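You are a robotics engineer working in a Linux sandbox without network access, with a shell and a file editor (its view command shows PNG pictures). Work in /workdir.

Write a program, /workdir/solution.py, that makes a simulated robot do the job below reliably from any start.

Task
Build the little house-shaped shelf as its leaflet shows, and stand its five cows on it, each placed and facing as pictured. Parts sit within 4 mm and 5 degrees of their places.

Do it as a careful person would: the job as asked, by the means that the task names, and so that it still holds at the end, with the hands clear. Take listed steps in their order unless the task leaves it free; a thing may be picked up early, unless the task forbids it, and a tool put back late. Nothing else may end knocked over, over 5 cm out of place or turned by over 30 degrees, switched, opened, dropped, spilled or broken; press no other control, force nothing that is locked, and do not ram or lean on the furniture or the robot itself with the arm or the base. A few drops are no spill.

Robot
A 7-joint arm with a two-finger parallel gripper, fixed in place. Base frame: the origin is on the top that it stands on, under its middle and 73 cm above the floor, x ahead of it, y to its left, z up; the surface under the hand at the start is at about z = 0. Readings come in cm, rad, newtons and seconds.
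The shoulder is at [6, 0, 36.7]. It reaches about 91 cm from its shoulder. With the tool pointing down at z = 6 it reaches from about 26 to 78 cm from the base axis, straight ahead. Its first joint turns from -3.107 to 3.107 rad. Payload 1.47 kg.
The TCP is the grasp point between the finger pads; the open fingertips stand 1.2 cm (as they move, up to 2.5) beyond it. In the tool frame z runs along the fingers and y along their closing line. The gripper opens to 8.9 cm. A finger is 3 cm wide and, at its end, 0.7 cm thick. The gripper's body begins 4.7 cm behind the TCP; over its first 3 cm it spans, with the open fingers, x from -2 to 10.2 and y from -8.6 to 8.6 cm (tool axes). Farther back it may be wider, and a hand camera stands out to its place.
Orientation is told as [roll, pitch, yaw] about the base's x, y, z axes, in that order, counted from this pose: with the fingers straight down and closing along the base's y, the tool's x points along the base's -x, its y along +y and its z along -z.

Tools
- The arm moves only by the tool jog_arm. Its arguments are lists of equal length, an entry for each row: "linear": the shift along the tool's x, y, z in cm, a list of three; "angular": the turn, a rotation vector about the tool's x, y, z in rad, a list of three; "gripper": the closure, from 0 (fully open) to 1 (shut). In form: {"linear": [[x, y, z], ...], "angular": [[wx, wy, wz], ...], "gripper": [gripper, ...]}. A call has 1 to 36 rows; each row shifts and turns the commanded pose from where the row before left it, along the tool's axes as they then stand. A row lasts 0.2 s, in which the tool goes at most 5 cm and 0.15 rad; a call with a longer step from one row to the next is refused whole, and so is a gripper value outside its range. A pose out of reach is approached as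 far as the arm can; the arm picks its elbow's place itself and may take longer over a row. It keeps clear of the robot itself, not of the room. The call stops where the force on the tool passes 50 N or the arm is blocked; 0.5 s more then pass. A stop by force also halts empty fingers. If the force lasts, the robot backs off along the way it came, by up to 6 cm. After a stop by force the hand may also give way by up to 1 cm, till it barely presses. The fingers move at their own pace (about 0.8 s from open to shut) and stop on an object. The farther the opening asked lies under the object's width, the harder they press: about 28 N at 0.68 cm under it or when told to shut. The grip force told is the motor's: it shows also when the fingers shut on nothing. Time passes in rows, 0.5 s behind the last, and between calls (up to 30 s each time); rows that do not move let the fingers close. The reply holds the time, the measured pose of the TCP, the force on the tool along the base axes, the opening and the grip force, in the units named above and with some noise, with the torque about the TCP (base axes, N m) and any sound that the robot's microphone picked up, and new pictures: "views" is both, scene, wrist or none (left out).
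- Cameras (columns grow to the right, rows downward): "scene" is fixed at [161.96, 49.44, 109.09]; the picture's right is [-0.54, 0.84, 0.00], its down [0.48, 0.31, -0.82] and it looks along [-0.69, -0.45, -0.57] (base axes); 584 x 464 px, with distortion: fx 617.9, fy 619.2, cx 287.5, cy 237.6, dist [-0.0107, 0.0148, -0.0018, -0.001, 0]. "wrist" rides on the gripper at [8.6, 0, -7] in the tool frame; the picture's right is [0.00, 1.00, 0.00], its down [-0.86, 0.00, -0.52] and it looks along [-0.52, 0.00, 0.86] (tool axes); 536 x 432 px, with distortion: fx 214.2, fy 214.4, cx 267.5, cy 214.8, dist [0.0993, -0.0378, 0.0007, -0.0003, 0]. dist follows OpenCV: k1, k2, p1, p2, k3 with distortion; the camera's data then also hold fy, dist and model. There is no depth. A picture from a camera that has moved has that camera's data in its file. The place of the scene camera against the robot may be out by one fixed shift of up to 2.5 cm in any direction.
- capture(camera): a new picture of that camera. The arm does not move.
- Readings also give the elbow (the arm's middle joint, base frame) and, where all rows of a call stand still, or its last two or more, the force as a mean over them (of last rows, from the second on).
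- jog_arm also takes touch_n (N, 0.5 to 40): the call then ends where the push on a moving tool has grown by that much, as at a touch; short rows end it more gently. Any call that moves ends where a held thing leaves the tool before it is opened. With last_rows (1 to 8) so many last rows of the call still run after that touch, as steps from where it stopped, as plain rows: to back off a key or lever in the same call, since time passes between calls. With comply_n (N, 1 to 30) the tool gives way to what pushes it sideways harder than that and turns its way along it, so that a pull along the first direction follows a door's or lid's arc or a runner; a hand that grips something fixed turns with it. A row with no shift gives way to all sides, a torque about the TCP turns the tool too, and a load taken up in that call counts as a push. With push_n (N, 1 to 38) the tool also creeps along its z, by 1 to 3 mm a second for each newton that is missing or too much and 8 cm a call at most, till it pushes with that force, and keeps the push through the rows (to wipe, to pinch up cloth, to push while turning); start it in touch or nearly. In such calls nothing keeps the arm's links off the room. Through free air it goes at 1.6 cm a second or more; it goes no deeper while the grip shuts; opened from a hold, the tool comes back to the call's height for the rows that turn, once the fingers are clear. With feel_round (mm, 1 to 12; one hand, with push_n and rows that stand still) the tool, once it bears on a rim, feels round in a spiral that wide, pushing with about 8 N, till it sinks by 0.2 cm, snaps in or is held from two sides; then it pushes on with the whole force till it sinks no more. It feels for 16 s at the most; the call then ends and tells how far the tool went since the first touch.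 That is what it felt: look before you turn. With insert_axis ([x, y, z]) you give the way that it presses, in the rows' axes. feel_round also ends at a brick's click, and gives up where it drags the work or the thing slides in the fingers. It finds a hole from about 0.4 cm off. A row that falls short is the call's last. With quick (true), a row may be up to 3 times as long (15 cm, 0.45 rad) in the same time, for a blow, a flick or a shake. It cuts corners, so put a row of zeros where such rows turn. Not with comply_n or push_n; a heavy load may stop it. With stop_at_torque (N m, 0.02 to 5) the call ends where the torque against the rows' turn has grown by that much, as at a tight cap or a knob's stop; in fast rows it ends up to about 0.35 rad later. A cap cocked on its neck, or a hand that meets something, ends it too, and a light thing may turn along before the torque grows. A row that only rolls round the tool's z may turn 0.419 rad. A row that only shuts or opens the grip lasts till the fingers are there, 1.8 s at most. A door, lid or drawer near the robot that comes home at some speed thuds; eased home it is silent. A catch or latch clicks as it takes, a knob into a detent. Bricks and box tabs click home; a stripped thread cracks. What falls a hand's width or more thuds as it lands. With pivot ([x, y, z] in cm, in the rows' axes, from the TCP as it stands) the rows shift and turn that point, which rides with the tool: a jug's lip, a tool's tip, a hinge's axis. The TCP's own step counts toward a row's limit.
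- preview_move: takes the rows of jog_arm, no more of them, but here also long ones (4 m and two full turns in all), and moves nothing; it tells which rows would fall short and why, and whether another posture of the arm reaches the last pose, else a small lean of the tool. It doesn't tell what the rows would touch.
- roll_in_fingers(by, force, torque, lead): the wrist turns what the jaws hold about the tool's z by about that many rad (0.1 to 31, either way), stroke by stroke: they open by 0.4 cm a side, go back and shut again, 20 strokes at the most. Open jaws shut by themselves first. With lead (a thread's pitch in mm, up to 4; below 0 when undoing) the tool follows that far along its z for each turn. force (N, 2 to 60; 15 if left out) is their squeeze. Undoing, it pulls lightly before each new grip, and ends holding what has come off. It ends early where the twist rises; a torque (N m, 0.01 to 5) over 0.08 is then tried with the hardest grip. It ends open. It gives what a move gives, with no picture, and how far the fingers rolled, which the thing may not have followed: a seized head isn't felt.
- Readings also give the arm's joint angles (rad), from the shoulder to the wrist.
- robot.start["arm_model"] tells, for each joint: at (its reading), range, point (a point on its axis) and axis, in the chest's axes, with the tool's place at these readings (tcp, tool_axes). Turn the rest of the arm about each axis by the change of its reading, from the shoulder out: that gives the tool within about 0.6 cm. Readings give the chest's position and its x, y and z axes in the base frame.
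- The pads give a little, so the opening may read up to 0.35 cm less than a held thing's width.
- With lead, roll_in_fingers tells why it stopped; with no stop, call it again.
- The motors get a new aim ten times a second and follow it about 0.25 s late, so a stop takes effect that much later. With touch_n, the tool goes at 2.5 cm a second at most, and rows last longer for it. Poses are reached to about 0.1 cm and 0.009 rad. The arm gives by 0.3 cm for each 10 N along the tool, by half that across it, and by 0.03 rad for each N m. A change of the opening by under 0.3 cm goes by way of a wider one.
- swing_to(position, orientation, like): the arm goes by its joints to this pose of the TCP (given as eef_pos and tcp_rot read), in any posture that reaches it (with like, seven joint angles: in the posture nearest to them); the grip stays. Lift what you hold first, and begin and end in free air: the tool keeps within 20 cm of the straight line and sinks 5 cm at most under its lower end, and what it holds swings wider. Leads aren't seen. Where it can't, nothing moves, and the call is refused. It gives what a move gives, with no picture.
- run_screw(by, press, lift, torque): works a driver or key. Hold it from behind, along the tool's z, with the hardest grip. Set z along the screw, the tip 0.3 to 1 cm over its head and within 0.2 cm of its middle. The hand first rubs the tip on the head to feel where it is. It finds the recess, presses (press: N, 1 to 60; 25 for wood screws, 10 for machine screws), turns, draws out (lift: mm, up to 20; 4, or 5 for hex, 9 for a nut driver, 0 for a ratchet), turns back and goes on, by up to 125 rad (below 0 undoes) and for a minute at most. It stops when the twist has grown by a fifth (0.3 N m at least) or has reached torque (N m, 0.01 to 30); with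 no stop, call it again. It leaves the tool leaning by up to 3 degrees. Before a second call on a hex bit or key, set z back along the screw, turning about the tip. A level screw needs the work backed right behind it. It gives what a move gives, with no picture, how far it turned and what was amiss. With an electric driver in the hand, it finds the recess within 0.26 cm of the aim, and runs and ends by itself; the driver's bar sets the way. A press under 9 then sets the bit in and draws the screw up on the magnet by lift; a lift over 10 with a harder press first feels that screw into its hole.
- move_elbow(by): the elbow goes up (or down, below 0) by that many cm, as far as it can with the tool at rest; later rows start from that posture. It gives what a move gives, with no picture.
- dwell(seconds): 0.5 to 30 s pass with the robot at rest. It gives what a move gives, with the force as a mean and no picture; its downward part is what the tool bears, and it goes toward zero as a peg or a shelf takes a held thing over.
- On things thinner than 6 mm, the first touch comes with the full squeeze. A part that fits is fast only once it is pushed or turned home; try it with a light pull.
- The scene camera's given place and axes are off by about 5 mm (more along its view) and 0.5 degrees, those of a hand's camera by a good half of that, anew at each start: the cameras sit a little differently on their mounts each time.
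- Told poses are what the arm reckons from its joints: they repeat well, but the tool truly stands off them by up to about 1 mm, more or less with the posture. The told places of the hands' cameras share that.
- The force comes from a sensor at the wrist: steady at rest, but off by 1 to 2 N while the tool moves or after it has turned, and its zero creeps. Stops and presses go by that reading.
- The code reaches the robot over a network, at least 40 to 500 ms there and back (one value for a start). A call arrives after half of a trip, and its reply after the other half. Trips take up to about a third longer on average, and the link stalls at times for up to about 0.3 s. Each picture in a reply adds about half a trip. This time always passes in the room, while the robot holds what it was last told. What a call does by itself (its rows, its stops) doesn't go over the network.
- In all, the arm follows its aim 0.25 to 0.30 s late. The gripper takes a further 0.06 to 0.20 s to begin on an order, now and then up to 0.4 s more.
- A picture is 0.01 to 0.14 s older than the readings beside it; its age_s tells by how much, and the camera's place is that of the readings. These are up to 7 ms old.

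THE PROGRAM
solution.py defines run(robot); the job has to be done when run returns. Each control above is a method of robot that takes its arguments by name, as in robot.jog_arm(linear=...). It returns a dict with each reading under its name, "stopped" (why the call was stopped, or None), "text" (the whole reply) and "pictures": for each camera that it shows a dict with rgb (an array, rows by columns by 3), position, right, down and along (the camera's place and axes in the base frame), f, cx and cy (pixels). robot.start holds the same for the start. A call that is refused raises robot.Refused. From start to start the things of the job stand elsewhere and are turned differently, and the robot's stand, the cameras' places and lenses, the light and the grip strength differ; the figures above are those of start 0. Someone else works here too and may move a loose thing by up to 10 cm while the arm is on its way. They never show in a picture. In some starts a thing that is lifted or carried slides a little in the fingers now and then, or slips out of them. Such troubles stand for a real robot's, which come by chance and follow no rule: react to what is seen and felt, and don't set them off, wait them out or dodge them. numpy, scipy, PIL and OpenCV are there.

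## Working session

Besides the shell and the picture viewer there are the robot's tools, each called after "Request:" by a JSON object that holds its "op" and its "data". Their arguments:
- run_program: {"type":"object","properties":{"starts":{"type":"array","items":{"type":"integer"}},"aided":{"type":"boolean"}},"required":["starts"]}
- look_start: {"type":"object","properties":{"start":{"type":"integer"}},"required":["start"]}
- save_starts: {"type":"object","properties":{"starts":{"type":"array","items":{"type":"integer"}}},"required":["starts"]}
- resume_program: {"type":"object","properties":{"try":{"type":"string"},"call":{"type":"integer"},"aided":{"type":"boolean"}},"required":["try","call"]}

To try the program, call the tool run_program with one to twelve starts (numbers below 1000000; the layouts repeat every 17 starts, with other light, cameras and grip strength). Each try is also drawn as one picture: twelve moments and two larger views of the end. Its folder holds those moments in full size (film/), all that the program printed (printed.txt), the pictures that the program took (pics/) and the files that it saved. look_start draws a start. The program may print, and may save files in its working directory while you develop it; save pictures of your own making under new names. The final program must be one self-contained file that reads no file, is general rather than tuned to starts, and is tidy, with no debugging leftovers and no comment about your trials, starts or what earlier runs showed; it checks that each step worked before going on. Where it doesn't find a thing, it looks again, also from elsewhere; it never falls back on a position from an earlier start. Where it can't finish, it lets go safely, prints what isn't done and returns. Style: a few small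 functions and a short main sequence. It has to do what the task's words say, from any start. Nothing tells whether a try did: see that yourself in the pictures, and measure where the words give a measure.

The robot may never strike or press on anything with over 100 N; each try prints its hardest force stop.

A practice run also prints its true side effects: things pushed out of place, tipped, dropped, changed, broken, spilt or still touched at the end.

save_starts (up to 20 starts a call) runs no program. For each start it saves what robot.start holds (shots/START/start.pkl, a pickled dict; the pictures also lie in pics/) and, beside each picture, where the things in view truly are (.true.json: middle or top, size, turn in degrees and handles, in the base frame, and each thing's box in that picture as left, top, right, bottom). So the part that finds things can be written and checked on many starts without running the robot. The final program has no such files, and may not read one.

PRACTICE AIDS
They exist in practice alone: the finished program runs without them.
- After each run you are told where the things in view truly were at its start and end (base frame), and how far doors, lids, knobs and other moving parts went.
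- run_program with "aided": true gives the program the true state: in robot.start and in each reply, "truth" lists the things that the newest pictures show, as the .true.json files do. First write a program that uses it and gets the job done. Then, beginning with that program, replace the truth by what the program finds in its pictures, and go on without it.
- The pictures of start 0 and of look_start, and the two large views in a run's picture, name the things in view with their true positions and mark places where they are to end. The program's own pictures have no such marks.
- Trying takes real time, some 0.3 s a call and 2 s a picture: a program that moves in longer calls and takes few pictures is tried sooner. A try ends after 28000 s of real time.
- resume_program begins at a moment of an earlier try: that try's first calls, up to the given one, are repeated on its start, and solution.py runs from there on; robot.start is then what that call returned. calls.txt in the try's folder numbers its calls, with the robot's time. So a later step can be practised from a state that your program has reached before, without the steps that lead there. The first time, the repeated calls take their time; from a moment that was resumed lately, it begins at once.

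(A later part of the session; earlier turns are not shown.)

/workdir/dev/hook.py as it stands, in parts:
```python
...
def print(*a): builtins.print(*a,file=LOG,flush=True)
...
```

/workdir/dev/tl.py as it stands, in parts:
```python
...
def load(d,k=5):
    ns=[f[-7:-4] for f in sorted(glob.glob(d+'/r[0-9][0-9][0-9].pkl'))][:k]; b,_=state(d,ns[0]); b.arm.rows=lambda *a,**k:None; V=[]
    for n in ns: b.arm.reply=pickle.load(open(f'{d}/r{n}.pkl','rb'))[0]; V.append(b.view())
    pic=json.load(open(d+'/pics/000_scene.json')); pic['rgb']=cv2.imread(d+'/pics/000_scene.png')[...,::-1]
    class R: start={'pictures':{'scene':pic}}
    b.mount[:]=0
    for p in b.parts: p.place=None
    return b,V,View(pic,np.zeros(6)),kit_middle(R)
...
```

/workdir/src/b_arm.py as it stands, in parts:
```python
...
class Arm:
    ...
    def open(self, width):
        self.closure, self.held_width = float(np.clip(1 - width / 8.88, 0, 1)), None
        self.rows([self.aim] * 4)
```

```bash
cd /workdir && cat src/c_vis.py | sed -n 1,232p; ls dev; cat mk.sh; cat dev/hook.py 2>/dev/null | head -80
```

```text
# ---------------------------------------------------------------- seeing

# Log red/green, log green/blue and log brightness, each less that of the table's wood.
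PALETTE = [("wood", 0, 0, 0), ("wood", 0.06, 0.09, -0.6), ("green", -0.55, -0.07, -0.2), ("green", -0.42, -0.03, -1.2),
           ("slat", -0.29, -0.35, 0), ("slat", -0.26, -0.24, -0.55),
           ("roof", 0.65, -0.48, -1.2), ("black", -0.08, -0.15, -1), ("black", -0.15, -0.26, -0.7),
           ("white", -0.15, -0.23, 0.3), ("white", -0.1, -0.15, -0.1), ("pink", 0.11, -0.23, 0),
           ("brown", 0.23, 0.03, -0.55), ("brown", 0.19, 0.1, -0.95), ("yellow", 0.06, 0.42, 0), ("blue", -0.45, -1, -1)]
COLOUR_SCALE = np.array([[8, 12, 0], [21, -14, 0], [0, 0, 2.5]])
FAR = 200


def sample(image, pixels):
    """The image's values at fractional pixels; 0 outside."""
    at = np.float32(pixels).reshape(-1, pixels.shape[-2], 2)
    return cv2.remap(image, at, None, cv2.INTER_LINEAR).reshape(pixels.shape[:-1] + image.shape[2:])


class View:
    """A picture whose pixels are labelled by colour. The array mount corrects the camera's told place."""

    def __init__(self, picture, mount):
        self.picture, self.mount, self.told = picture, mount, np.eye(4)
        self.told[:3] = np.transpose([picture[key] for key in ("right", "down", "along", "position")])
        self.rgb = cv2.GaussianBlur(np.float32(picture["rgb"]), (0, 0), 0.7)
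        tone = np.log(self.rgb + 4) @ np.float32([[1, 0, 0], [-1, 1, 1], [0, -1, 0]])
        woody = ((tone > (0.1, 0.15, 3.8)) & (tone < (0.55, 0.7, 6))).all(axis=2)
        wood = np.median(tone[woody], axis=0) if woody.any() else np.array([0.22, 0.3, 4.9])
        green = (abs(tone - wood - (-0.55, -0.07, -0.2)) < (0.15, 0.15, 0.5)).all(axis=2)
        if green.sum() > 500:
            wood[:2] = 0.4 * wood[:2] + 0.6 * (np.median(tone[green], axis=0)[:2] + (0.57, 0.07))
        self.label = cKDTree([COLOUR_SCALE @ entry[1:] for entry in PALETTE]).query((tone - wood) @ COLOUR_SCALE.T)[1]
        self.robot = np.zeros(self.label.shape, bool)

    def local(self, points):
        return apply(inv(self.told @ screw(self.mount)), points)

    def project(self, points):
        x, y, z = np.moveaxis(self.local(points), -1, 0)
        z = np.maximum(z, np.hypot(x, y) / 1.7)
        x, y, (k1, k2, p1, p2, _) = x / z, y / z, self.picture["dist"]
        r = x * x + y * y
        gain = 1 + k1 * r + k2 * r * r + 2 * p1 * y + 2 * p2 * x
        return np.stack([(x * gain + p2 * r) * self.picture["f"] + self.picture["cx"],
                         (y * gain + p1 * r) * self.picture["fy"] + self.picture["cy"]], axis=-1)

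    def coloured(self, colours):
        return np.float32([colours.get(entry[0], 0) for entry in PALETTE])[self.label]

    def silhouette(self, solids, place, rim=0):
        mask = np.zeros(self.label.shape, np.uint8)
        for solid in solids:
            corners = apply(place, solid)
            if len(corners) < 20:
                corners = np.linspace(corners[:, None], corners, 5).reshape(-1, 3)
            corners = corners[self.local(corners)[:, 2] > 0.5]
            if len(corners):
                cv2.fillConvexPoly(mask, cv2.convexHull(np.int32(self.project(corners) * 16)), 1, shift=4)
        return cv2.dilate(mask, None, iterations=rim) > 0

    @cached_property
    def rays(self):
        lens = np.array([[self.picture["f"], 0, self.picture["cx"]], [0, self.picture["fy"], self.picture["cy"]], [0, 0, 1]])
        pixels = np.float32(np.dstack(np.indices(self.label.shape)[::-1]))
        rays = cv2.undistortPoints(pixels.reshape(-1, 1, 2), lens, np.array(self.picture["dist"], float))
        return np.dstack([rays.reshape(pixels.shape), np.ones(self.label.shape)])

    def depths(self, kind, place):
        """How far ahead a part is at each pixel."""
        depths = np.full(self.label.shape, FAR, np.float32)
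        for solid, faces in zip(kind.solids, kind.faces):
            mask, faces = self.silhouette([solid], place, 1), faces @ inv(place) @ self.told @ screw(self.mount)
            depths[mask] = np.minimum(depths[mask], (faces[:, 3] / np.maximum(-self.rays[mask] @ faces[:, :3].T, 0.01)).max(axis=1))
        return depths

    def tally(self, kind, points, limit):
        """For each point: how much it shows of a part's colour, and whether it is in sight."""
        pixels = self.project(points)
        seen = sample(limit, pixels) > np.maximum(self.local(points)[..., 2] - 0.3, 1)
        return np.array([sample(self.coloured(kind.colours), pixels) * seen, seen])

    def outline(self, solids, place):
        """Points on the outline of some solids, in their frame, and the outward normals in the picture."""
        points, ahead = [], []
        for solid in solids:
            rays = self.local(apply(place, solid))
            ring = np.array(solid)[cv2.convexHull(np.float32(rays[:, :2] / np.maximum(rays[:, 2:], 0.1)), returnPoints=False)[:, 0]]
            ring = np.vstack([ring, ring[:1]])
            way = np.r_[0, np.cumsum(norm(np.diff(ring, axis=0), axis=1))]
            for into, lead in ((points, 0), (ahead, 0.01)):
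                into.extend(np.transpose([np.interp(np.arange(0.15, way[-1] - 0.02, 0.3) + lead, way, axis) for axis in ring.T]))
        pixels = self.project(apply(place, points))
        normals = (self.project(apply(place, ahead)) - pixels)[:, ::-1] * (1, -1)
        normals /= norm(normals, axis=1)[:, None] + 1e-9
        outer = sample(np.float32(self.silhouette(solids, place)), pixels + 2 * normals) < 0.3
        return np.array(points)[outer], normals[outer]

    def edges(self, kind, place, limit, span, close):
        """Points of a part's outline and cuts that are in plain view, with the edges found within span pixels of them."""
        rings = [self.outline(solids, place) for solids in [kind.solids] + [[cut] for cut in kind.cuts]
                 if solids is kind.solids or (inv(place) @ self.told)[2, 3] > 4]
        points, normals = map(np.vstack, zip(*rings))
        on_cut = np.arange(len(points)) >= len(rings[0][0])
        across = self.project(apply(place, points))[:, None] + np.arange(-span - 2, span + 2.1, 0.25)[:, None] * normals[:, None]
        clear = sample(limit, across) > np.maximum(self.local(apply(place, points))[:, 2:] - 0.6, 1)
        seen = clear[:, 4 * span:-4 * span].all(axis=1)
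        own, rgb = sample(np.float32(self.coloured(kind.colours) > 0), across) * clear, sample(self.rgb, across)
        rise, inner, outer = rgb[:, 4:] - rgb[:, :-4], own[:, :-16], own[:, 16:]
        slope = np.where(on_cut[:, None], rise[..., 1], norm(rise, axis=2))
        slope, crest = slope[:, 6:-6], (slope == maximum_filter1d(slope, 7))[:, 6:-6]
        appeal = slope * crest * np.where(on_cut[:, None], outer * close, np.maximum(inner - outer > 0.4, 0.4 * inner * close))
        peak = appeal.argmax(axis=1)[:, None]
        weight = np.maximum(slope - 0.7 * np.take_along_axis(slope, peak, 1), 1e-9) * (abs(np.arange(slope.shape[1]) - peak) < 5)
        found = (weight[..., None] * across[:, 8:-8]).sum(axis=1) / weight.sum(axis=1)[:, None]
        found[appeal.max(axis=1) < 2] = np.nan
        return Edges(points[seen], normals[seen], found[seen], on_cut[seen], seen.mean())


Edges = namedtuple("Edges", "points normals found on_cut in_view")
Match = namedtuple("Match", "place quality in_view cuts")
RESTING, UNMOVED = (3, 3, 0.03, 0.001, 0.001, 0.5), (0.4, 0.4, 0.03, 0.001, 0.001, 0.15)
SEATED, FREE = (0.3, 0.3, 0.1, 0.02, 0.02, 0.1), (1, 1, 1, 0.3, 0.3, 0.3)


def refine(kind, guess, sights, play=RESTING, axes=None, spans=(6, 4, 2, 2), calibrate=False):
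    """Fits a part's edges to some sights: pairs of a view and how far it sees at each pixel.

    play is how far the part may plausibly be off along and about the given axes.
    """
    axes, mount = pose(*guess[:3, 3]) if axes is None else axes, sights[0][0].mount
    scale = np.r_[play, [0.3] * 3, [0.01] * 3][:12 if calibrate else 6]
    state = np.r_[np.zeros(6), mount][:len(scale)] / scale

    def misses(state):
        if calibrate:
            mount[:] = (state * scale)[6:]
        place = axes @ screw(state * scale) @ inv(axes) @ guess
        return place, np.concatenate([((view.project(apply(place, some.points)) - some.found) * some.normals).sum(axis=1)
                                      for (view, _), some in zip(sights, edges)])

    def residuals(state):
        place, miss = misses(state)
        miss = np.nan_to_num(miss) / (0.25 * span)
        return np.r_[np.sign(miss) * np.sqrt(np.log1p(miss ** 2)) * 0.4, state]

    place, vague = guess, kind.is_cow and min(view.local([guess[:3, 3]])[0, 2] for view, _ in sights) < 25
    for span in spans:
        edges = [view.edges(kind, place, limit, span + vague, span < 4) for view, limit in sights]
        state = least_squares(residuals, state, method="lm", xtol=1e-4, ftol=1e-4).x
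        place, miss = misses(state)
    met, on_cut = abs(miss) < 1.3 + 0.8 * vague, np.concatenate([some.on_cut for some in edges])
    coloured, seen = sum(view.tally(kind, apply(place, kind.probes), limit).sum(axis=1) for view, limit in sights)
    quality = agreement(np.vstack([some.normals for some in edges])[~on_cut], met[~on_cut])
    return Match(place, quality * min(1, 2 * coloured / (seen + 1)), max(some.in_view for some in edges),
                 (met[on_cut] - 0.25).sum() / (on_cut.sum() + 5))


def agreement(normals, met):
    """The share of the outline that met an edge, with most weight on the direction in which it is least."""
    share, slack = met.sum() / (len(met) + 3), 6 * np.eye(2)
    return np.linalg.eigvals(inv(normals.T @ normals + slack) @ (normals[met].T @ normals[met] + share * slack)).real.min()


def colour_share(kind, points, sights):
    """For each point, the share of the sights in which it has the part's colour."""
    coloured, seen = sum(view.tally(kind, points, limit) for view, limit in sights)
    return (coloured + 0.06) / (seen + 0.3)


def resting_guesses(kind, rest, sights, middle, radius):
    """The poses on the table around a point that best explain where the part's colour is in the pictures."""
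    body = apply(rest, kind.skin)
    cell = max(0.5, abs(body).max() / 22)
    size = int(radius / cell) + 30
    ground = np.moveaxis(np.mgrid[-size:size, -size:size] * cell, 0, -1) + middle[:2]
    cells = np.array([np.dstack([ground, np.full(ground.shape[:2], z)]) for z in np.arange(0, body[:, 2].max() + cell, cell)])
    share = colour_share(kind, cells, sights)
    i, j = np.nonzero((share.max(axis=0) > 0.5) & (norm(ground - middle[:2], axis=2) < radius))
    probes = np.random.default_rng(0).uniform(-28, 28, (20000, 2))
    gap, nearest = cKDTree(body[:, :2] / cell).query(probes, distance_upper_bound=3)

    def mean_share(chosen, yaw):
        x, y, z = np.int32(np.round(apply(pose(yaw=yaw), np.c_[probes[chosen], body[nearest[chosen], 2] / cell][:100]))).T
        return share[z, i[:, None] + x, j[:, None] + y].mean(axis=1)

    yaws, spots = np.arange(0, 360, 5), ground[i, j]
    score = np.array([mean_share(gap < 0.3, yaw) * (1 - mean_share(abs(gap - 2) < 0.8, yaw)) ** 2 for yaw in yaws])
    for _ in range(max(6, radius // 5) if len(spots) else 0):
        turn, spot = np.unravel_index(score.argmax(), score.shape)
        yield pose(*spots[spot], 0, yaws[turn]) @ rest
        score[np.ix_(np.cos(np.radians(yaws - yaws[turn])) > 0.6, norm(spots - spots[spot], axis=1) < 6 * cell)] = 0


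def free_guesses(kind, sights, middle, radius):
    """Poses at any height and tilt in which the part fills the space that has its colour, found by random climbing."""
    random, cell, size = np.random.default_rng(0), 0.4, norm(kind.probes, axis=1).mean()
    corner, n = np.r_[middle[:2] - radius - 2 * size, -2 * cell], int((2 * radius + 4 * size) / cell)
    share = colour_share(kind, np.moveaxis(np.mgrid[:n, :n, :72], 0, -1) * cell + corner, sights) ** 3
    share[..., :2] = 0
    fields = [gaussian_filter(share, blur) - 0.7 * gaussian_filter(share, 6) for blur in (2, 0.7)]
    odds = np.maximum(fields[0], 1e-3).ravel() ** 3
    shifts = np.transpose(np.unravel_index(random.choice(odds.size, 400, p=odds / odds.sum()), share.shape)) * cell
    turns, body = Rotation.random(400, random).as_matrix(), kind.probes - kind.probes.mean(axis=0)
    radii = (body.var(axis=0).sum() - body.var(axis=0)) ** 0.5
    for field, strides in zip(fields, (np.linspace(0.4 * size, 0.4, 50), np.linspace(0.5, 0.1, 70))):
        scores = np.full(400, -1.0)
        for stride in strides:
            new_shifts = shifts + random.normal(0, stride / 2, (400, 3))
            new_turns = turns @ Rotation.from_rotvec(random.normal(0, stride / 2, (400, 3)) / radii).as_matrix()
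            new_scores = map_coordinates(field, (new_turns @ body.T + new_shifts[..., None]).swapaxes(0, 1) / cell, order=1).mean(axis=1)
            better = new_scores > scores
            shifts[better], turns[better], scores[better] = new_shifts[better], new_turns[better], new_scores[better]
    for _ in range(10):
        i = scores.argmax()
        yield screw([*shifts[i] + corner, *Rotation.from_matrix(turns[i]).as_rotvec()]) @ pose(*-kind.probes.mean(axis=0))
        scores[(norm(shifts - shifts[i], axis=1) < 2) & (norm(turns - turns[i], axis=(1, 2)) < 0.8)] = -1


def merit(match):
    return match.quality * min(1, 1.5 * match.in_view) + 0.4 * match.cuts


def best(matches):
    return max(matches, default=Match(None, 0, 0, 0), key=merit)


def search(kind, sights, middle, radius, fallen=False):
    """Matches for a part that rests on the table within radius of a point."""
    return [refine(kind, guess, sights) for rest in kind.rests[:1 if kind.is_cow and not fallen else None]
            for guess in resting_guesses(kind, rest, sights, middle, radius)]


base.py
c0.npy
cb.py
cm.py
col.py
col2.py
col3.py
cowfit.py
cowfit2.py
cr.sh
cw.py
cw2.py
dp.py
ds.py
e1.py
e2.py
e3.py
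e4.py
e5.py
e6.py
ed.py
edg.py
ends.txt
ev.py
ff.py
hj.py
hook.py
jq.py
kin.py
lab.py
lay.py
layouts.pkl
lb.py
leaf.py
leaf2.py
leaf3.py
lg.sh
maps.py
me.py
meas.py
meas2.py
ov.py
p.py
pk.py
r033.txt
rg.sh
sb.sh
sl.sh
sol_026.py
sol_028.py
sol_033.py
sol_035.py
t1.py
t2.py
t3.py
tb.py
tc.py
tc2.py
tc3.py
tf.py
tg.py
th.py
th2.py
th3.py
th4.py
th5.py
tight.py
tk.py
tl.py
tp.py
tp.sh
tq.py
tr.py
ts.py
tv.py
tw.py
tx.py
vis.py
why.py
why2.py
zl.py
zoom.py
cd /workdir; cat src/*.py dev/hook.py "$@" > solution.py; python -c "import ast;ast.parse(open('solution.py').read())"


# ================= dev hook
import builtins, pickle, traceback, time
LOG=open('log.txt','w'); np.set_printoptions(suppress=True,linewidth=200)
def print(*a): builtins.print(*a,file=LOG,flush=True)
def fm(v,n=2): return '('+' '.join('%.*f'%(n,x) for x in v)+')'
def show(A,B): return fm((A-B)[:3,3])+fm(np.degrees(Rotation.from_matrix((A@inv(B))[:3,:3]).as_rotvec()),1)
class Spy:
    def __init__(s,r): s.r=r; s.start=r.start; s.Refused=r.Refused; s.n=0; s.b=None; s.said={}
    def __getattr__(s,name):
        def f(**k):
            try: r=getattr(s.r,name)(**k)
            except s.Refused as e: print('  REFUSED#%d'%s.n,name,e,k.get('like') and fm(k['like'],1)); raise
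            s.n+=1; b=s.b
            if 'eef_pos' in r:
                F=np.array(r['wrist_force'])@(b.plinth.place[:3,:3] if b.plinth.place is not None else np.eye(3))
                print('    #%d'%s.n,name[:3],len(k.get('linear',())),' '.join(f'{a[:5]}={v}' for a,v in k.items() if a not in('linear','angular','gripper','position','orientation','like','insert_axis')),'t%.0f'%r['clock'],fm(r['eef_pos']),'F'+fm(F,1),'w',r['width'],r['grasp_force'],'q'+fm(r['joint angles'],1),(r['stopped'] or '').split(': the force on the tool changed')[0],[l for l in r['text'].split('\n') if l[:5] not in('clock','eef_p','tcp_r','wrist','mean ','momen','width','grasp','joint','elbow','chest','stopp','')] or '')
            if r.get('pictures'):
                pickle.dump((r,[(p.place,p.home) for p in b.parts],b.mount,b.parts.index(b.held) if b.held else None,b.in_hand,[(p.kind.name) for p in b.parts]),open('r%03d.pkl'%s.n,'wb'))
                tr=r.get('truth') or []; P=[t for t in tr if t['name']=='green plinth']
                for t in tr if P and b.plinth.place is not None else []:
                    c=(np.array(t['centre'])-P[0]['centre'])@b.plinth.place[:3,:3]+(0,0,1.1)
                    if abs(c[0])<11 and abs(c[1])<5:
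                        m=(fm(c,1) if t is not P[0] else fm(t['centre'],1),(t['yaw']-P[0]['yaw']+45)%90-45,t['tilt']); key=(t['name'],round(c[0]/4))
                        if s.said.get(key)!=m: print('      TRUE',t['name'],*m); s.said[key]=m
            return r
        return f
def wrap(o,name,after):
    f=o[name] if isinstance(o,dict) else getattr(o,name)
    def g(*a,**k):
        r=f(*a,**k)
        try: after(r,*a,**k)
        except Exception as e: print('HOOKERR',name,e)
        return r
    o.__setitem__(name,g) if isinstance(o,dict) else setattr(o,name,g)
wrap(Bench,'__init__',lambda r,b,robot:setattr(robot,'b',b))
wrap(globals(),'survey',lambda r,b:print('SURVEY',b.mount.round(4),[(p.kind.name[:5],fm(p.place[:3,3],1)) for p in b.parts]))
wrap(Bench,'check',lambda m,b,p,v:(m.quality<.45<m.in_view or p is b.cur) and print('  check#%d'%b.arm.robot.n,p.kind.name[:6],'q%.2f v%.2f c%.2f'%m[1:],show(inv(b.plinth.place)@m.place,inv(b.plinth.place)@p.place)))
wrap(Bench,'inspect',lambda m,b,p,v:print('  %s#%d'%('verify' if p.home is None else 'stock',b.arm.robot.n),p.kind.name[:5],b.parts.index(p),'q%.2f v%.2f'%m[1:3],show(inv(b.plinth.place)@m.place,inv(b.plinth.place)@p.place)))
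_find=Bench.find
def find_(b,p,v,mid,r,fallen=False):
    old=p.place; ok=_find(b,p,v,mid,r,fallen)
    if b.bare is None and ok: return ok
    m=p.place is not None and refine(b.quarry(p,v)[0],p.place,b.quarry(p,v)[1],SEATED,spans=(2,))
    print('  find#%d'%b.arm.robot.n,p.kind.name[:6],ok,'FALLEN'*fallen,m and 'q%.2f v%.2f'%m[1:3],m and (show(p.place,old) if old is not None and not fallen else fm(p.place[:3,3],1)+fm(Rotation.from_matrix(p.place[:3,:3]).as_euler('ZYX',degrees=True),0)),[(t['centre'],t['yaw'],t['tilt']) for t in b.arm.reply.get('truth',[]) if p.kind.name in t['name'] and (fallen or not ok)] or '')
    return ok
Bench.find=find_
_fp=Bench.follow_plinth
def fp_(b,views):
    old=b.plinth.place
    try: return _fp(b,views)
    finally:
        k,S=b.quarry(b.plinth,views); m=refine(k,b.plinth.place,S,[.001]*6,spans=(2,))
        if m.quality<.6 or not near(b.plinth.place,old,.12,.6): print('  house#%d'%b.arm.robot.n,'q%.2f v%.2f'%m[1:3],show(inv(old)@b.plinth.place,pose()))
Bench.follow_plinth=fp_
wrap(globals(),'refit_hold',lambda r,b,v,p:(r[0].quality<.8 or not near(r[0].place,r[1].place,.15,1)) and print('  hold#%d'%b.arm.robot.n,'q%.2f/%.2f v%.2f'%(r[0].quality,*r[1][1:3]),show(inv(b.plinth.place)@r[1].place,inv(b.plinth.place)@b.arm.tool@b.in_hand)))
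wrap(globals(),'push_back',lambda r,b,s:print('PLAN#%d straighten shelf'%b.arm.robot.n))
wrap(globals(),'straighten',lambda r,b,s:print('PLAN#%d straighten'%b.arm.robot.n))
wrap(globals(),'plan',lambda m,b,s,f:print('PLAN#%d ACCEPT CORRECT'%b.arm.robot.n) if m is None else (setattr(b,'cur',m.part),print('PLAN#%d'%b.arm.robot.n,s.kind.name,':',b.parts.index(m.part),'g%d'%m.part.kind.grasps.index(m.grasp) if m.grasp.width else 'DRAG','home' if m.action is mount else 'CORRECT' if m.action is correct else 'park'+fm(m.goal[:3,3],0))))
wrap(Fitting,'push',lambda r,f,h,*a:print('  push#%d to %.2f at'%(f.arm.robot.n,h),fm(f.position,3),'TOUCH'*bool(f.arm.reply['stopped'])))
Bench.cur=None; SPY=[]
_run=run
def run(robot):
    SPY[:]=[Spy(robot)]
    try: _run(SPY[0])
    except Exception: print(traceback.format_exc()); builtins.print(traceback.format_exc()[-300:])
```

```bash
cd /workdir && head -5 runs/035_start191/calls.txt | cut -c1-300; awk '{print}' runs/035_start191/calls.txt | sed -n 255,350p | cut -c1-110; ls runs/035_start191/pics | head -150 | tr '\n' ' ' | sed 's/[0-9]*_wrist.json//g'
```

```text
1 1.9 s jog_arm
2 4.0 s swing_to
3 5.9 s swing_to
4 7.7 s swing_to
5 8.6 s jog_arm
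255 539.1 s jog_arm
256 540.3 s jog_arm
257 541.5 s jog_arm
258 542.3 s jog_arm
259 543.9 s jog_arm
260 544.7 s jog_arm
261 545.5 s jog_arm
262 546.4 s jog_arm
263 550.6 s jog_arm
264 551.4 s jog_arm
265 555.8 s jog_arm
266 556.6 s jog_arm
267 560.5 s jog_arm
268 561.3 s jog_arm
269 562.1 s jog_arm
270 566.0 s jog_arm
271 566.8 s jog_arm
272 571.0 s jog_arm
273 571.9 s jog_arm
274 575.9 s jog_arm
275 580.0 s jog_arm
276 580.8 s jog_arm
277 585.0 s jog_arm
278 585.8 s jog_arm
279 589.7 s jog_arm
280 590.6 s jog_arm
281 591.4 s jog_arm
282 592.2 s jog_arm
283 596.5 s jog_arm
284 597.3 s jog_arm
285 601.7 s jog_arm
286 602.5 s jog_arm
287 606.4 s jog_arm
288 607.4 s jog_arm
289 608.2 s jog_arm
290 609.0 s jog_arm
291 613.2 s jog_arm
292 614.0 s jog_arm
293 618.4 s jog_arm
294 619.2 s jog_arm
295 623.5 s jog_arm
296 624.3 s jog_arm
297 628.5 s jog_arm
298 629.4 s jog_arm
299 632.0 s jog_arm
300 632.8 s jog_arm
301 635.2 s jog_arm
302 636.1 s jog_arm
303 640.7 s jog_arm
304 641.6 s jog_arm
305 648.9 s jog_arm
306 650.8 s swing_to
307 652.4 s jog_arm
308 655.7 s swing_to
309 656.5 s jog_arm
310 658.2 s jog_arm
311 659.0 s jog_arm
312 662.4 s swing_to
313 664.5 s swing_to
314 666.7 s swing_to
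315 673.5 s jog_arm
316 675.0 s jog_arm
317 676.7 s jog_arm
318 679.5 s jog_arm
319 680.3 s jog_arm
320 685.7 s jog_arm
321 687.6 s swing_to
322 689.6 s swing_to
323 691.5 s swing_to
324 693.5 s swing_to
325 694.7 s jog_arm
326 695.6 s jog_arm
327 697.6 s swing_to
328 698.5 s jog_arm
329 704.2 s swing_to
330 706.1 s swing_to
331 708.0 s swing_to
332 709.9 s swing_to
333 712.7 s jog_arm
334 713.6 s jog_arm
335 716.5 s jog_arm
336 718.7 s swing_to
337 720.8 s swing_to
338 723.9 s jog_arm
339 724.7 s jog_arm
340 728.7 s jog_arm
341 730.8 s swing_to
342 732.7 s swing_to
343 736.9 s jog_arm
344 737.8 s jog_arm
345 748.2 s jog_arm
346 750.3 s swing_to
347 752.4 s swing_to
348 754.4 s swing_to
349 756.5 s swing_to
350 760.1 s jog_arm
000_scene.json 000_scene.png  000_wrist.png  006_wrist.png  009_wrist.png  011_wrist.png  014_wrist.png  018_wrist.png  021_wrist.png  025_wrist.png  030_wrist.png  032_wrist.png  038_wrist.png  044_wrist.png  052_wrist.png  055_wrist.png  059_wrist.png  076_wrist.png  078_wrist.png  084_wrist.png  094_wrist.png  096_wrist.png  1004_wrist.png  1009_wrist.png  1014_wrist.png  1019_wrist.png  101_wrist.png  1021_wrist.png  1027_wrist.png  1032_wrist.png  1037_wrist.png  103_wrist.png  1045_wrist.png  1050_wrist.png  1056_wrist.png  1061_wrist.png  1063_wrist.png  1065_wrist.png  1067_wrist.png  106_wrist.png  1071_wrist.png  1078_wrist.png  1083_wrist.png  1088_wrist.png  1090_wrist.png  1097_wrist.png  1102_wrist.png  1107_wrist.png  1114_wrist.png  111_wrist.png  1120_wrist.png  1124_wrist.png  1128_wrist.png  1130_wrist.png  1132_wrist.png  1134_wrist.png  1138_wrist.png  1143_wrist.png  1149_wrist.png  1158_wrist.png  115_wrist.png  1164_wrist.png  1170_wrist.png  1176_wrist.png  1178_wrist.png  1184_wrist.png  1189_wrist.png  1194_wrist.png  1201_wrist.png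  1209_wrist.png  1214_wrist.png  1218_wrist.png  1220_wrist.png  1222_wrist.png  1224_wrist.png  1228_wrist.png 
```

```bash
cd /workdir && ls runs/035_start191/pics | grep png | sed 's/_wrist.png//' | grep -E '^[0-9]{3}$' | awk '$1>=215 && $1<=345' | tr '\n' ' '; cat > dev/mo.py <<'E'
import sys,cv2,numpy as np
d=sys.argv[1]; cols=int(sys.argv[2]); s=float(sys.argv[3]); ims=[]
for n in sys.argv[4:]:
    im=cv2.imread(f'runs/{d}/pics/{int(n):03d}_wrist.png')[:360]; im=cv2.resize(im,None,fx=s,fy=s,interpolation=cv2.INTER_AREA); cv2.putText(im,n,(3,14),0,.5,(0,255,255),1); ims.append(im)
while len(ims)%cols: ims.append(ims[0]*0)
cv2.imwrite('v/a.png',np.vstack([np.hstack(ims[i:i+cols]) for i in range(0,len(ims),cols)]))
E
rm -f v/a.png; python dev/mo.py 035_start191 6 0.5 $(ls runs/035_start191/pics | grep png | sed 's/_wrist.png//' | grep -E '^[0-9]{3}$' | awk '$1>=225 && $1<=330')
```

```text
218 237 241 247 253 255 260 263 266 269 273 278 281 285 288 290 294 296 299 305 307 313 315 318 320 327 329 335 337 342 
```

View /workdir/v/a.png

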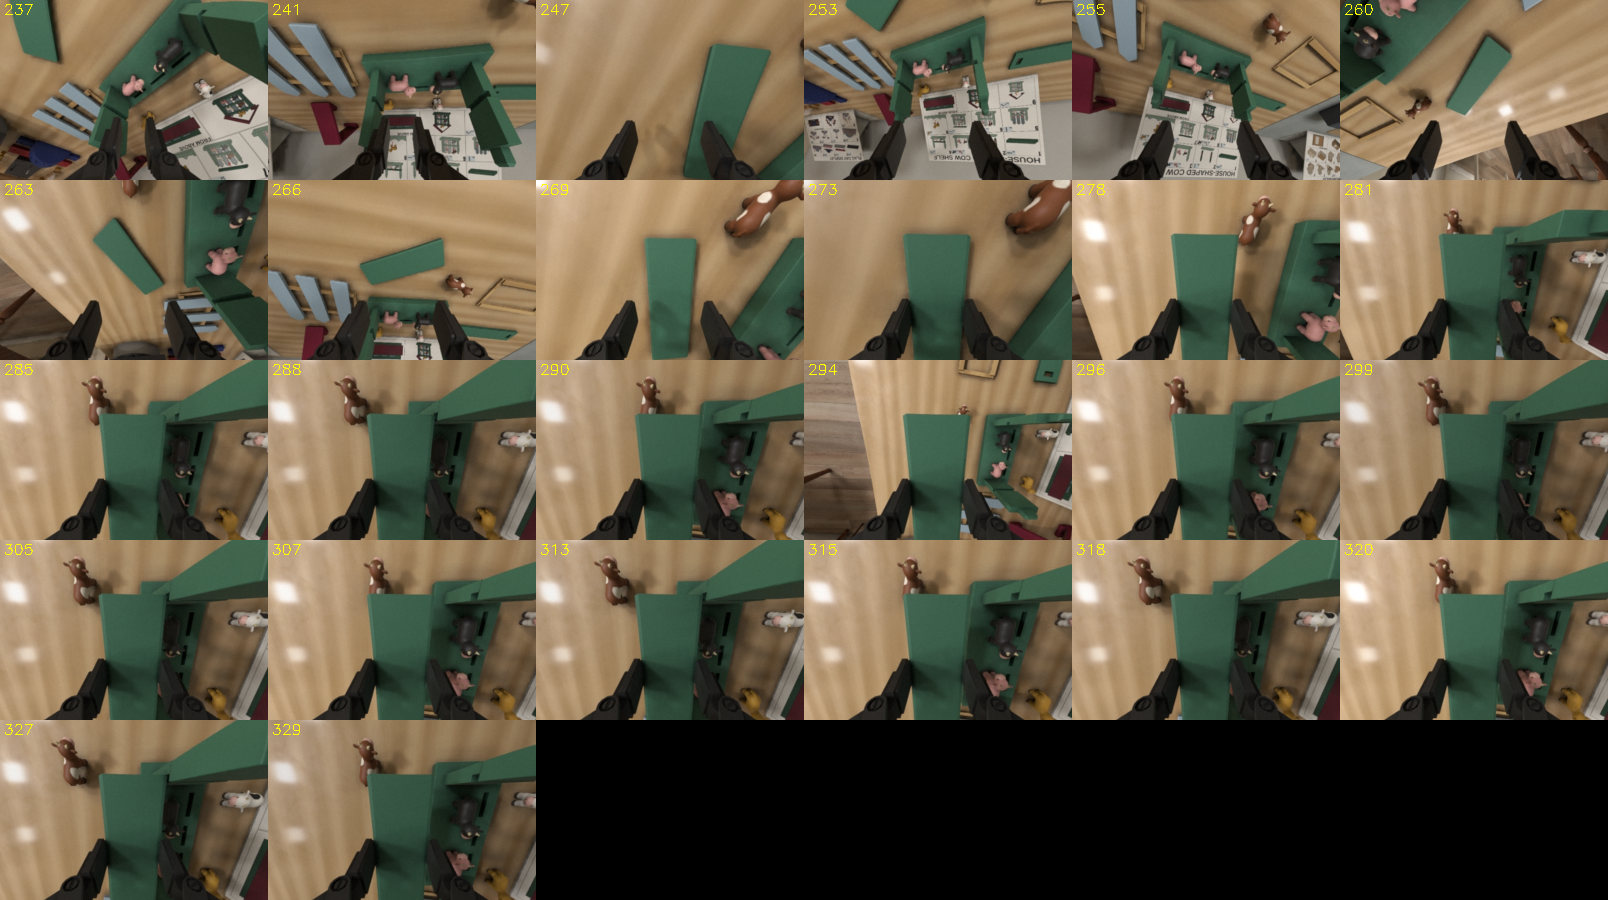

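```bash
cd /workdir && rm -f v/a.png; python dev/mo.py 035_start191 4 0.75 285 299 305 313 318 327 $(ls runs/035_start191/pics | grep png | sed 's/_wrist.png//' | grep -E '^[0-9]{3}$' | awk '$1>=330 && $1<=400' | head -14); cat runs/035_start191/pics/285_wrist.json
```

```text
{"position": [56.75, -18.07, 19.97], "right": [0.0335, -0.9995, 0.0002], "down": [-0.9425, -0.0316, 0.3329], "along": [-0.3326, -0.0113, -0.943], "f": 214.2, "cx": 267.5, "cy": 214.8, "fy": 214.4, "dist": [0.0993, -0.0378, 0.0007, -0.0003, 0], "model": "radial", "age_s": 0.023}
```

View /workdir/v/a.png

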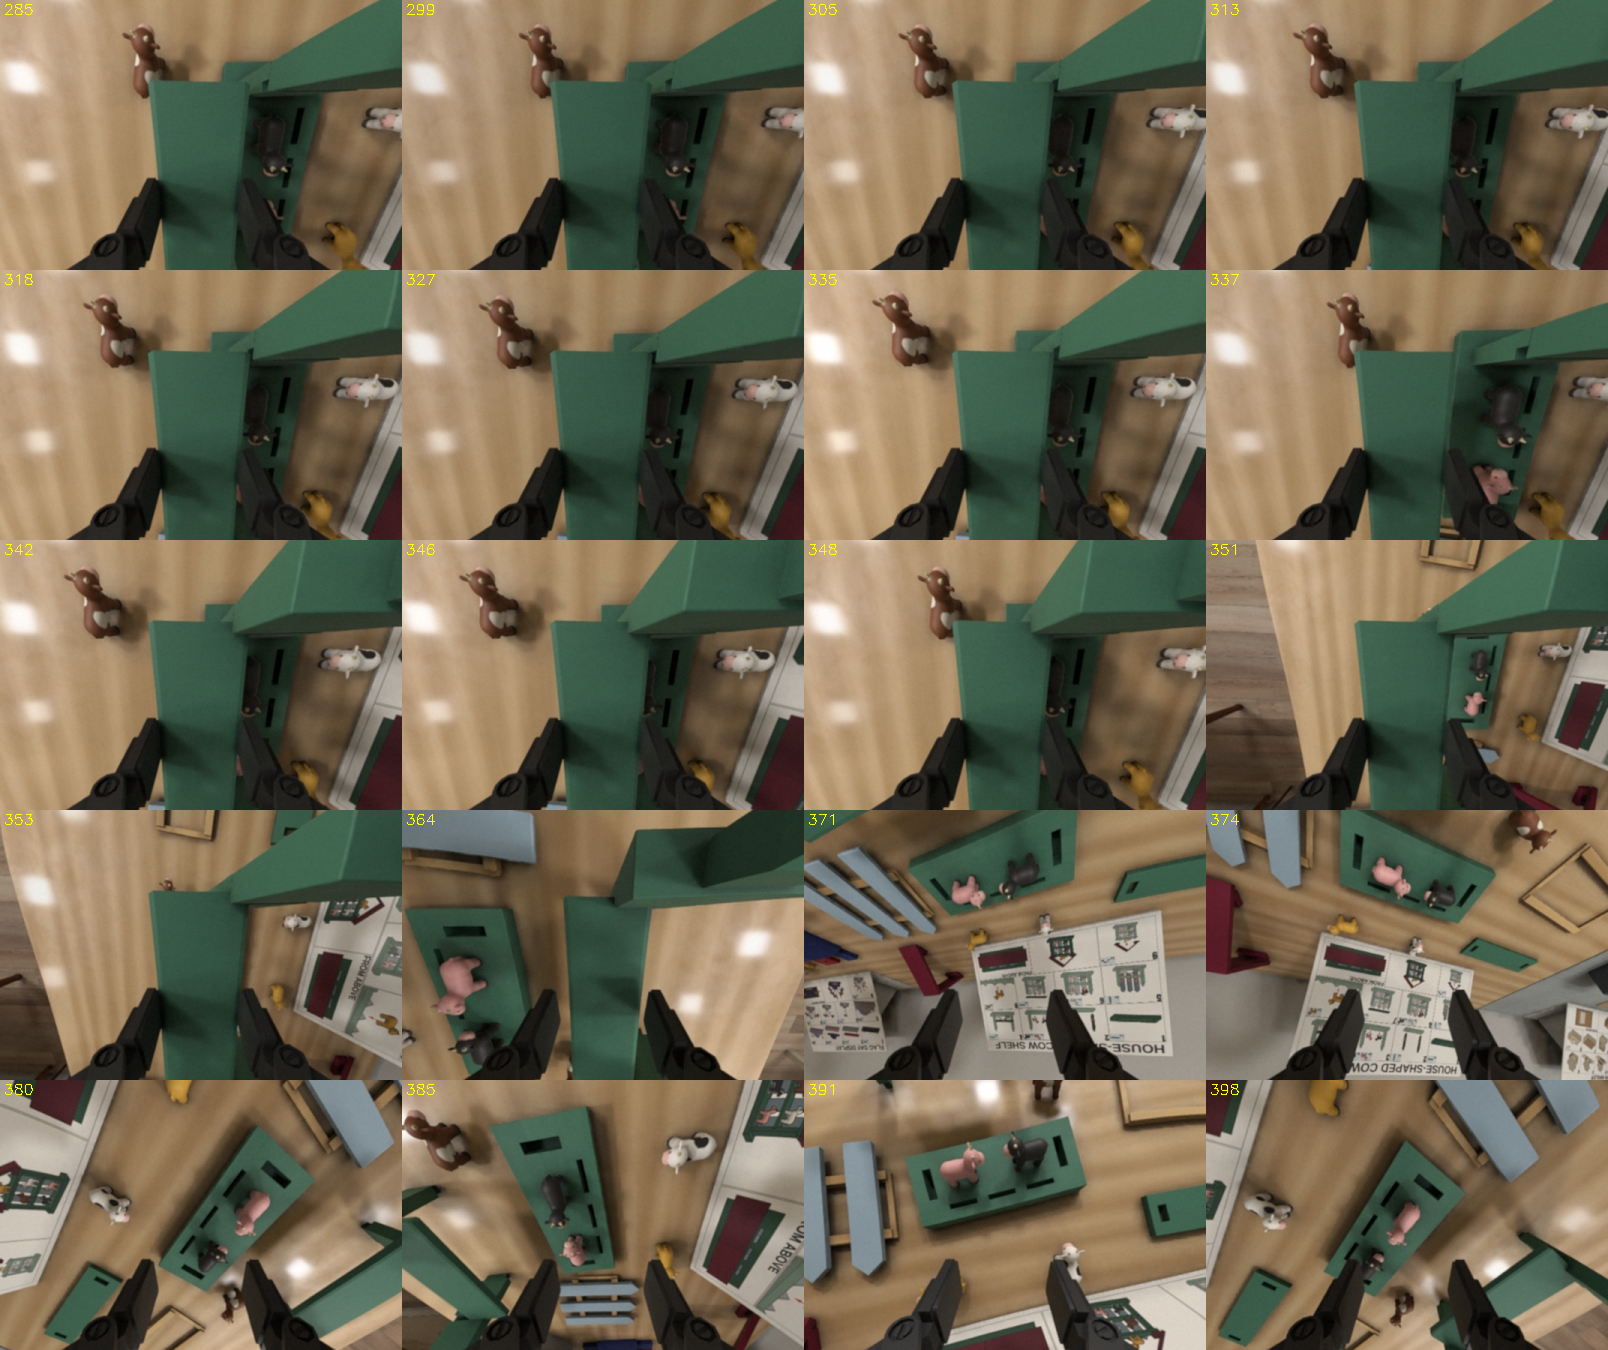

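```bash
cd /workdir && L=$(ls runs/035_start185/pics | grep wrist.png | sed 's/_wrist.png//' | awk '$1>=300 && $1<=420' | head -30); rm -f v/a.png; python dev/mo.py 035_start185 6 0.5 $L; for n in $L; do python -c "
import json;j=json.load(open('runs/035_start185/pics/${n}_wrist.json'));print('$n',j['position'],j['along'])"; done; cat dev/base.py | head -30; sed -n 1,40p dev/tp.py
```

```text
305 [63.58, -15.12, 19.89] [-0.3254, 0.0319, -0.9451]
308 [62.7, -24.67, 23.91] [-0.3252, 0.0323, -0.945]
312 [62.52, -26.05, 19.9] [-0.325, 0.0324, -0.9451]
319 [62.47, -27.85, 19.94] [-0.3257, 0.0328, -0.9449]
323 [62.31, -28.88, 19.88] [-0.3249, 0.0318, -0.9453]
326 [62.15, -30.5, 19.78] [-0.3228, 0.0326, -0.9459]
332 [57.54, -24.19, 30.25] [-0.2165, -0.4681, -0.8568]
334 [49.21, -14.74, 23.07] [0.2285, -0.8454, -0.4829]
339 [35.48, -42.81, 21.92] [-0.5108, 0.0551, -0.8579]
343 [35.48, -42.87, 17.47] [-0.5107, 0.0549, -0.858]
354 [44.44, -20.24, 22.33] [0.2617, 0.4495, -0.8541]
363 [27.87, -27.51, 16.29] [-0.0086, 0.5702, -0.8215]
367 [28.16, -27.67, 13.8] [-0.0132, 0.571, -0.8208]
375 [58.92, -38.19, 36.41] [0.06, 0.8233, -0.5646]
377 [56.45, -48.02, 36.47] [0.0874, 0.8009, -0.5923]
390 [27.88, -27.24, 18.82] [-0.0113, 0.5699, -0.8216]
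396 [62.92, -13.1, 24.67] [-0.3887, -0.828, -0.4042]
398 [49.12, -14.68, 28.16] [0.2143, -0.8028, -0.5565]
402 [62.92, -13.13, 24.7] [-0.3828, -0.8304, -0.4049]
404 [49.17, -14.77, 28.19] [0.2139, -0.8001, -0.5604]
409 [62.9, -13.06, 24.66] [-0.3823, -0.8304, -0.4052]
411 [49.17, -14.75, 28.16] [0.2136, -0.8024, -0.5572]
415 [62.98, -13.14, 24.72] [-0.3866, -0.8277, -0.4068]
417 [49.1, -14.81, 28.15] [0.2157, -0.7995, -0.5605]
import numpy as np, pickle
from scipy.spatial.transform import Rotation as Rot
R0=np.diag([-1.,1,-1])
def rz(a): return Rot.from_rotvec([0,0,a]).as_matrix()
def ry(a): return Rot.from_rotvec([0,a,0]).as_matrix()
def rx(a): return Rot.from_rotvec([a,0,0]).as_matrix()
class Arm:
    def __init__(s,robot):
        s.r=robot; s.last=robot.start; s.grip=0; s.n=0
    @property
    def p(s): return np.array(s.last['eef_pos'])
    @property
    def R(s): return Rot.from_euler('xyz',s.last['tcp_rot']).as_matrix()@R0
    def move(s,p,R=None,step=4,views=None,hold=0,**k):
        R=s.R if R is None else R
        d=np.array(p)-s.p; w=Rot.from_matrix(s.R.T@R).as_rotvec()
        n=int(max(1,np.ceil(np.linalg.norm(d)/step),np.ceil(np.linalg.norm(w)/.13)))
        lin=[(Rot.from_rotvec(w*i/n).as_matrix().T@s.R.T@d/n).tolist() for i in range(n)]+[[0,0,0]]*hold
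        if views: k['views']=views
        s.last=s.r.jog_arm(linear=lin,angular=[(w/n).tolist()]*n+[[0,0,0]]*hold,gripper=[s.grip]*(n+hold),**k)
        print('move',np.round(p,2),'err',np.round(s.p-p,2),np.round(Rot.from_matrix(s.R@R.T).as_rotvec(),3),s.last['stopped'],s.last['wrist_force'],s.last['width'],s.last['clock'])
        s.keep()
        return s.last
    def keep(s):
        if s.last.get('pictures'):
            pickle.dump(s.last,open(f'r{s.n:03d}.pkl','wb')); s.n+=1
    def swing(s,p,R,**k):
        s.last=s.r.swing_to(position=list(map(float,p)),orientation=Rot.from_matrix(R@R0).as_euler('xyz').tolist(),**k)
        print('swing',s.last['text'])
def axes(z,x):
import sys,pickle,glob,time
exec(''.join(open(f).read() for f in sorted(glob.glob('src/[a-e]_*.py'))))
LAY=pickle.load(open('dev/layouts.pkl','rb'))
def world(n):
    class R: start=pickle.load(open(f'shots/{n}/start.pkl','rb'))
    b=Bench(R); tr=list(LAY[n])
    for p in b.parts:
        k=p.kind; key={'plinth':'green pl'}.get(k.name,k.name); ts=[t for t in tr if key in t['name']]
        if not ts: p.place=pose(b.plinth.place[0,3],b.plinth.place[1,3]-{5:34,10:33,15:30}[n],0,-90); continue
        t=ts[0]; tr.remove(t)
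        p.place=pose(*t['centre'][:2],0,t['yaw']+{'side board':180,'slat':90,'leaflet':90}.get(k.name,0))@k.rests[k in(SIDE,SLAT)]
    b.fixtures=np.vstack([b.fixtures,apply(b.leaflet.place,skin(WALL,.5))]); b.racks=[(p.kind,p.place) for p in b.parts if p.kind in(SIDE,SLAT)]; b.battens=height_map(np.vstack([apply(pl,BATTENS) for k,pl in b.racks if k is SIDE])-(0,0,.7),.4); v=View(R.start['pictures']['scene'],b.mount); v.label[:]=0; b.bare=cKDTree(bare_table(b,[v]))
    return b
if __name__=='__main__':
  for n in map(int,sys.argv[1:]):
    b=world(n); o=[]; t0=time.time()
    for s in STEPS:
        p=min([p for p in b.parts if p.kind is s.kind and p.home is None],key=lambda p:abs(norm(p.place[:2,3])-50)); w=s.kind.name[:3]
        try:
            for i in range(6):
                act,p,g,park=plan(b,s,Counter()); w+=':'+p.kind.name[:3]*(p.kind is not s.kind)+('%d'%p.kind.grasps.index(g) if g.width else 'DRAG')
                if act is not drag:
                    a=b.arm; a.aim=up(3,p.place@g.tool); a.reply=dict(a.reply,width=g.width); a.reply['joint angles']=a.solve([a.aim])[0][0]; b.held,b.in_hand=p,inv(g.tool); sh=[np.zeros(2)]
                    a.go=lambda t,*k:sh.append((t-a.aim)[:2,3]); draw_out(b); b.held=None
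                    if norm(sh[-1])>.1: w+='[%.0f,%.0f>%.0f,%.0f]'%(*p.place[:2,3],*(p.place[:2,3]+sh[-1]))
                if act is mount: break
                w+='P'+('(%.0f,%.0f)'%tuple(park[:2,3]))*p.kind.is_cow; p.place=park
        except Setback as e:
            p=[p for p in b.loose() if p.kind is s.kind][0]
            w+=':FAIL%s'%[s.kind.firm.index(g) for g in ways_to_mount(b,s)]
        if p.kind is not s.kind: p=[p for p in b.loose() if p.kind is s.kind][0]
        p.home=s.homes[0]; p.place=b.plinth.place@p.home; o.append(w)
    print(n,round(time.time()-t0),' '.join(o),flush=True)
```

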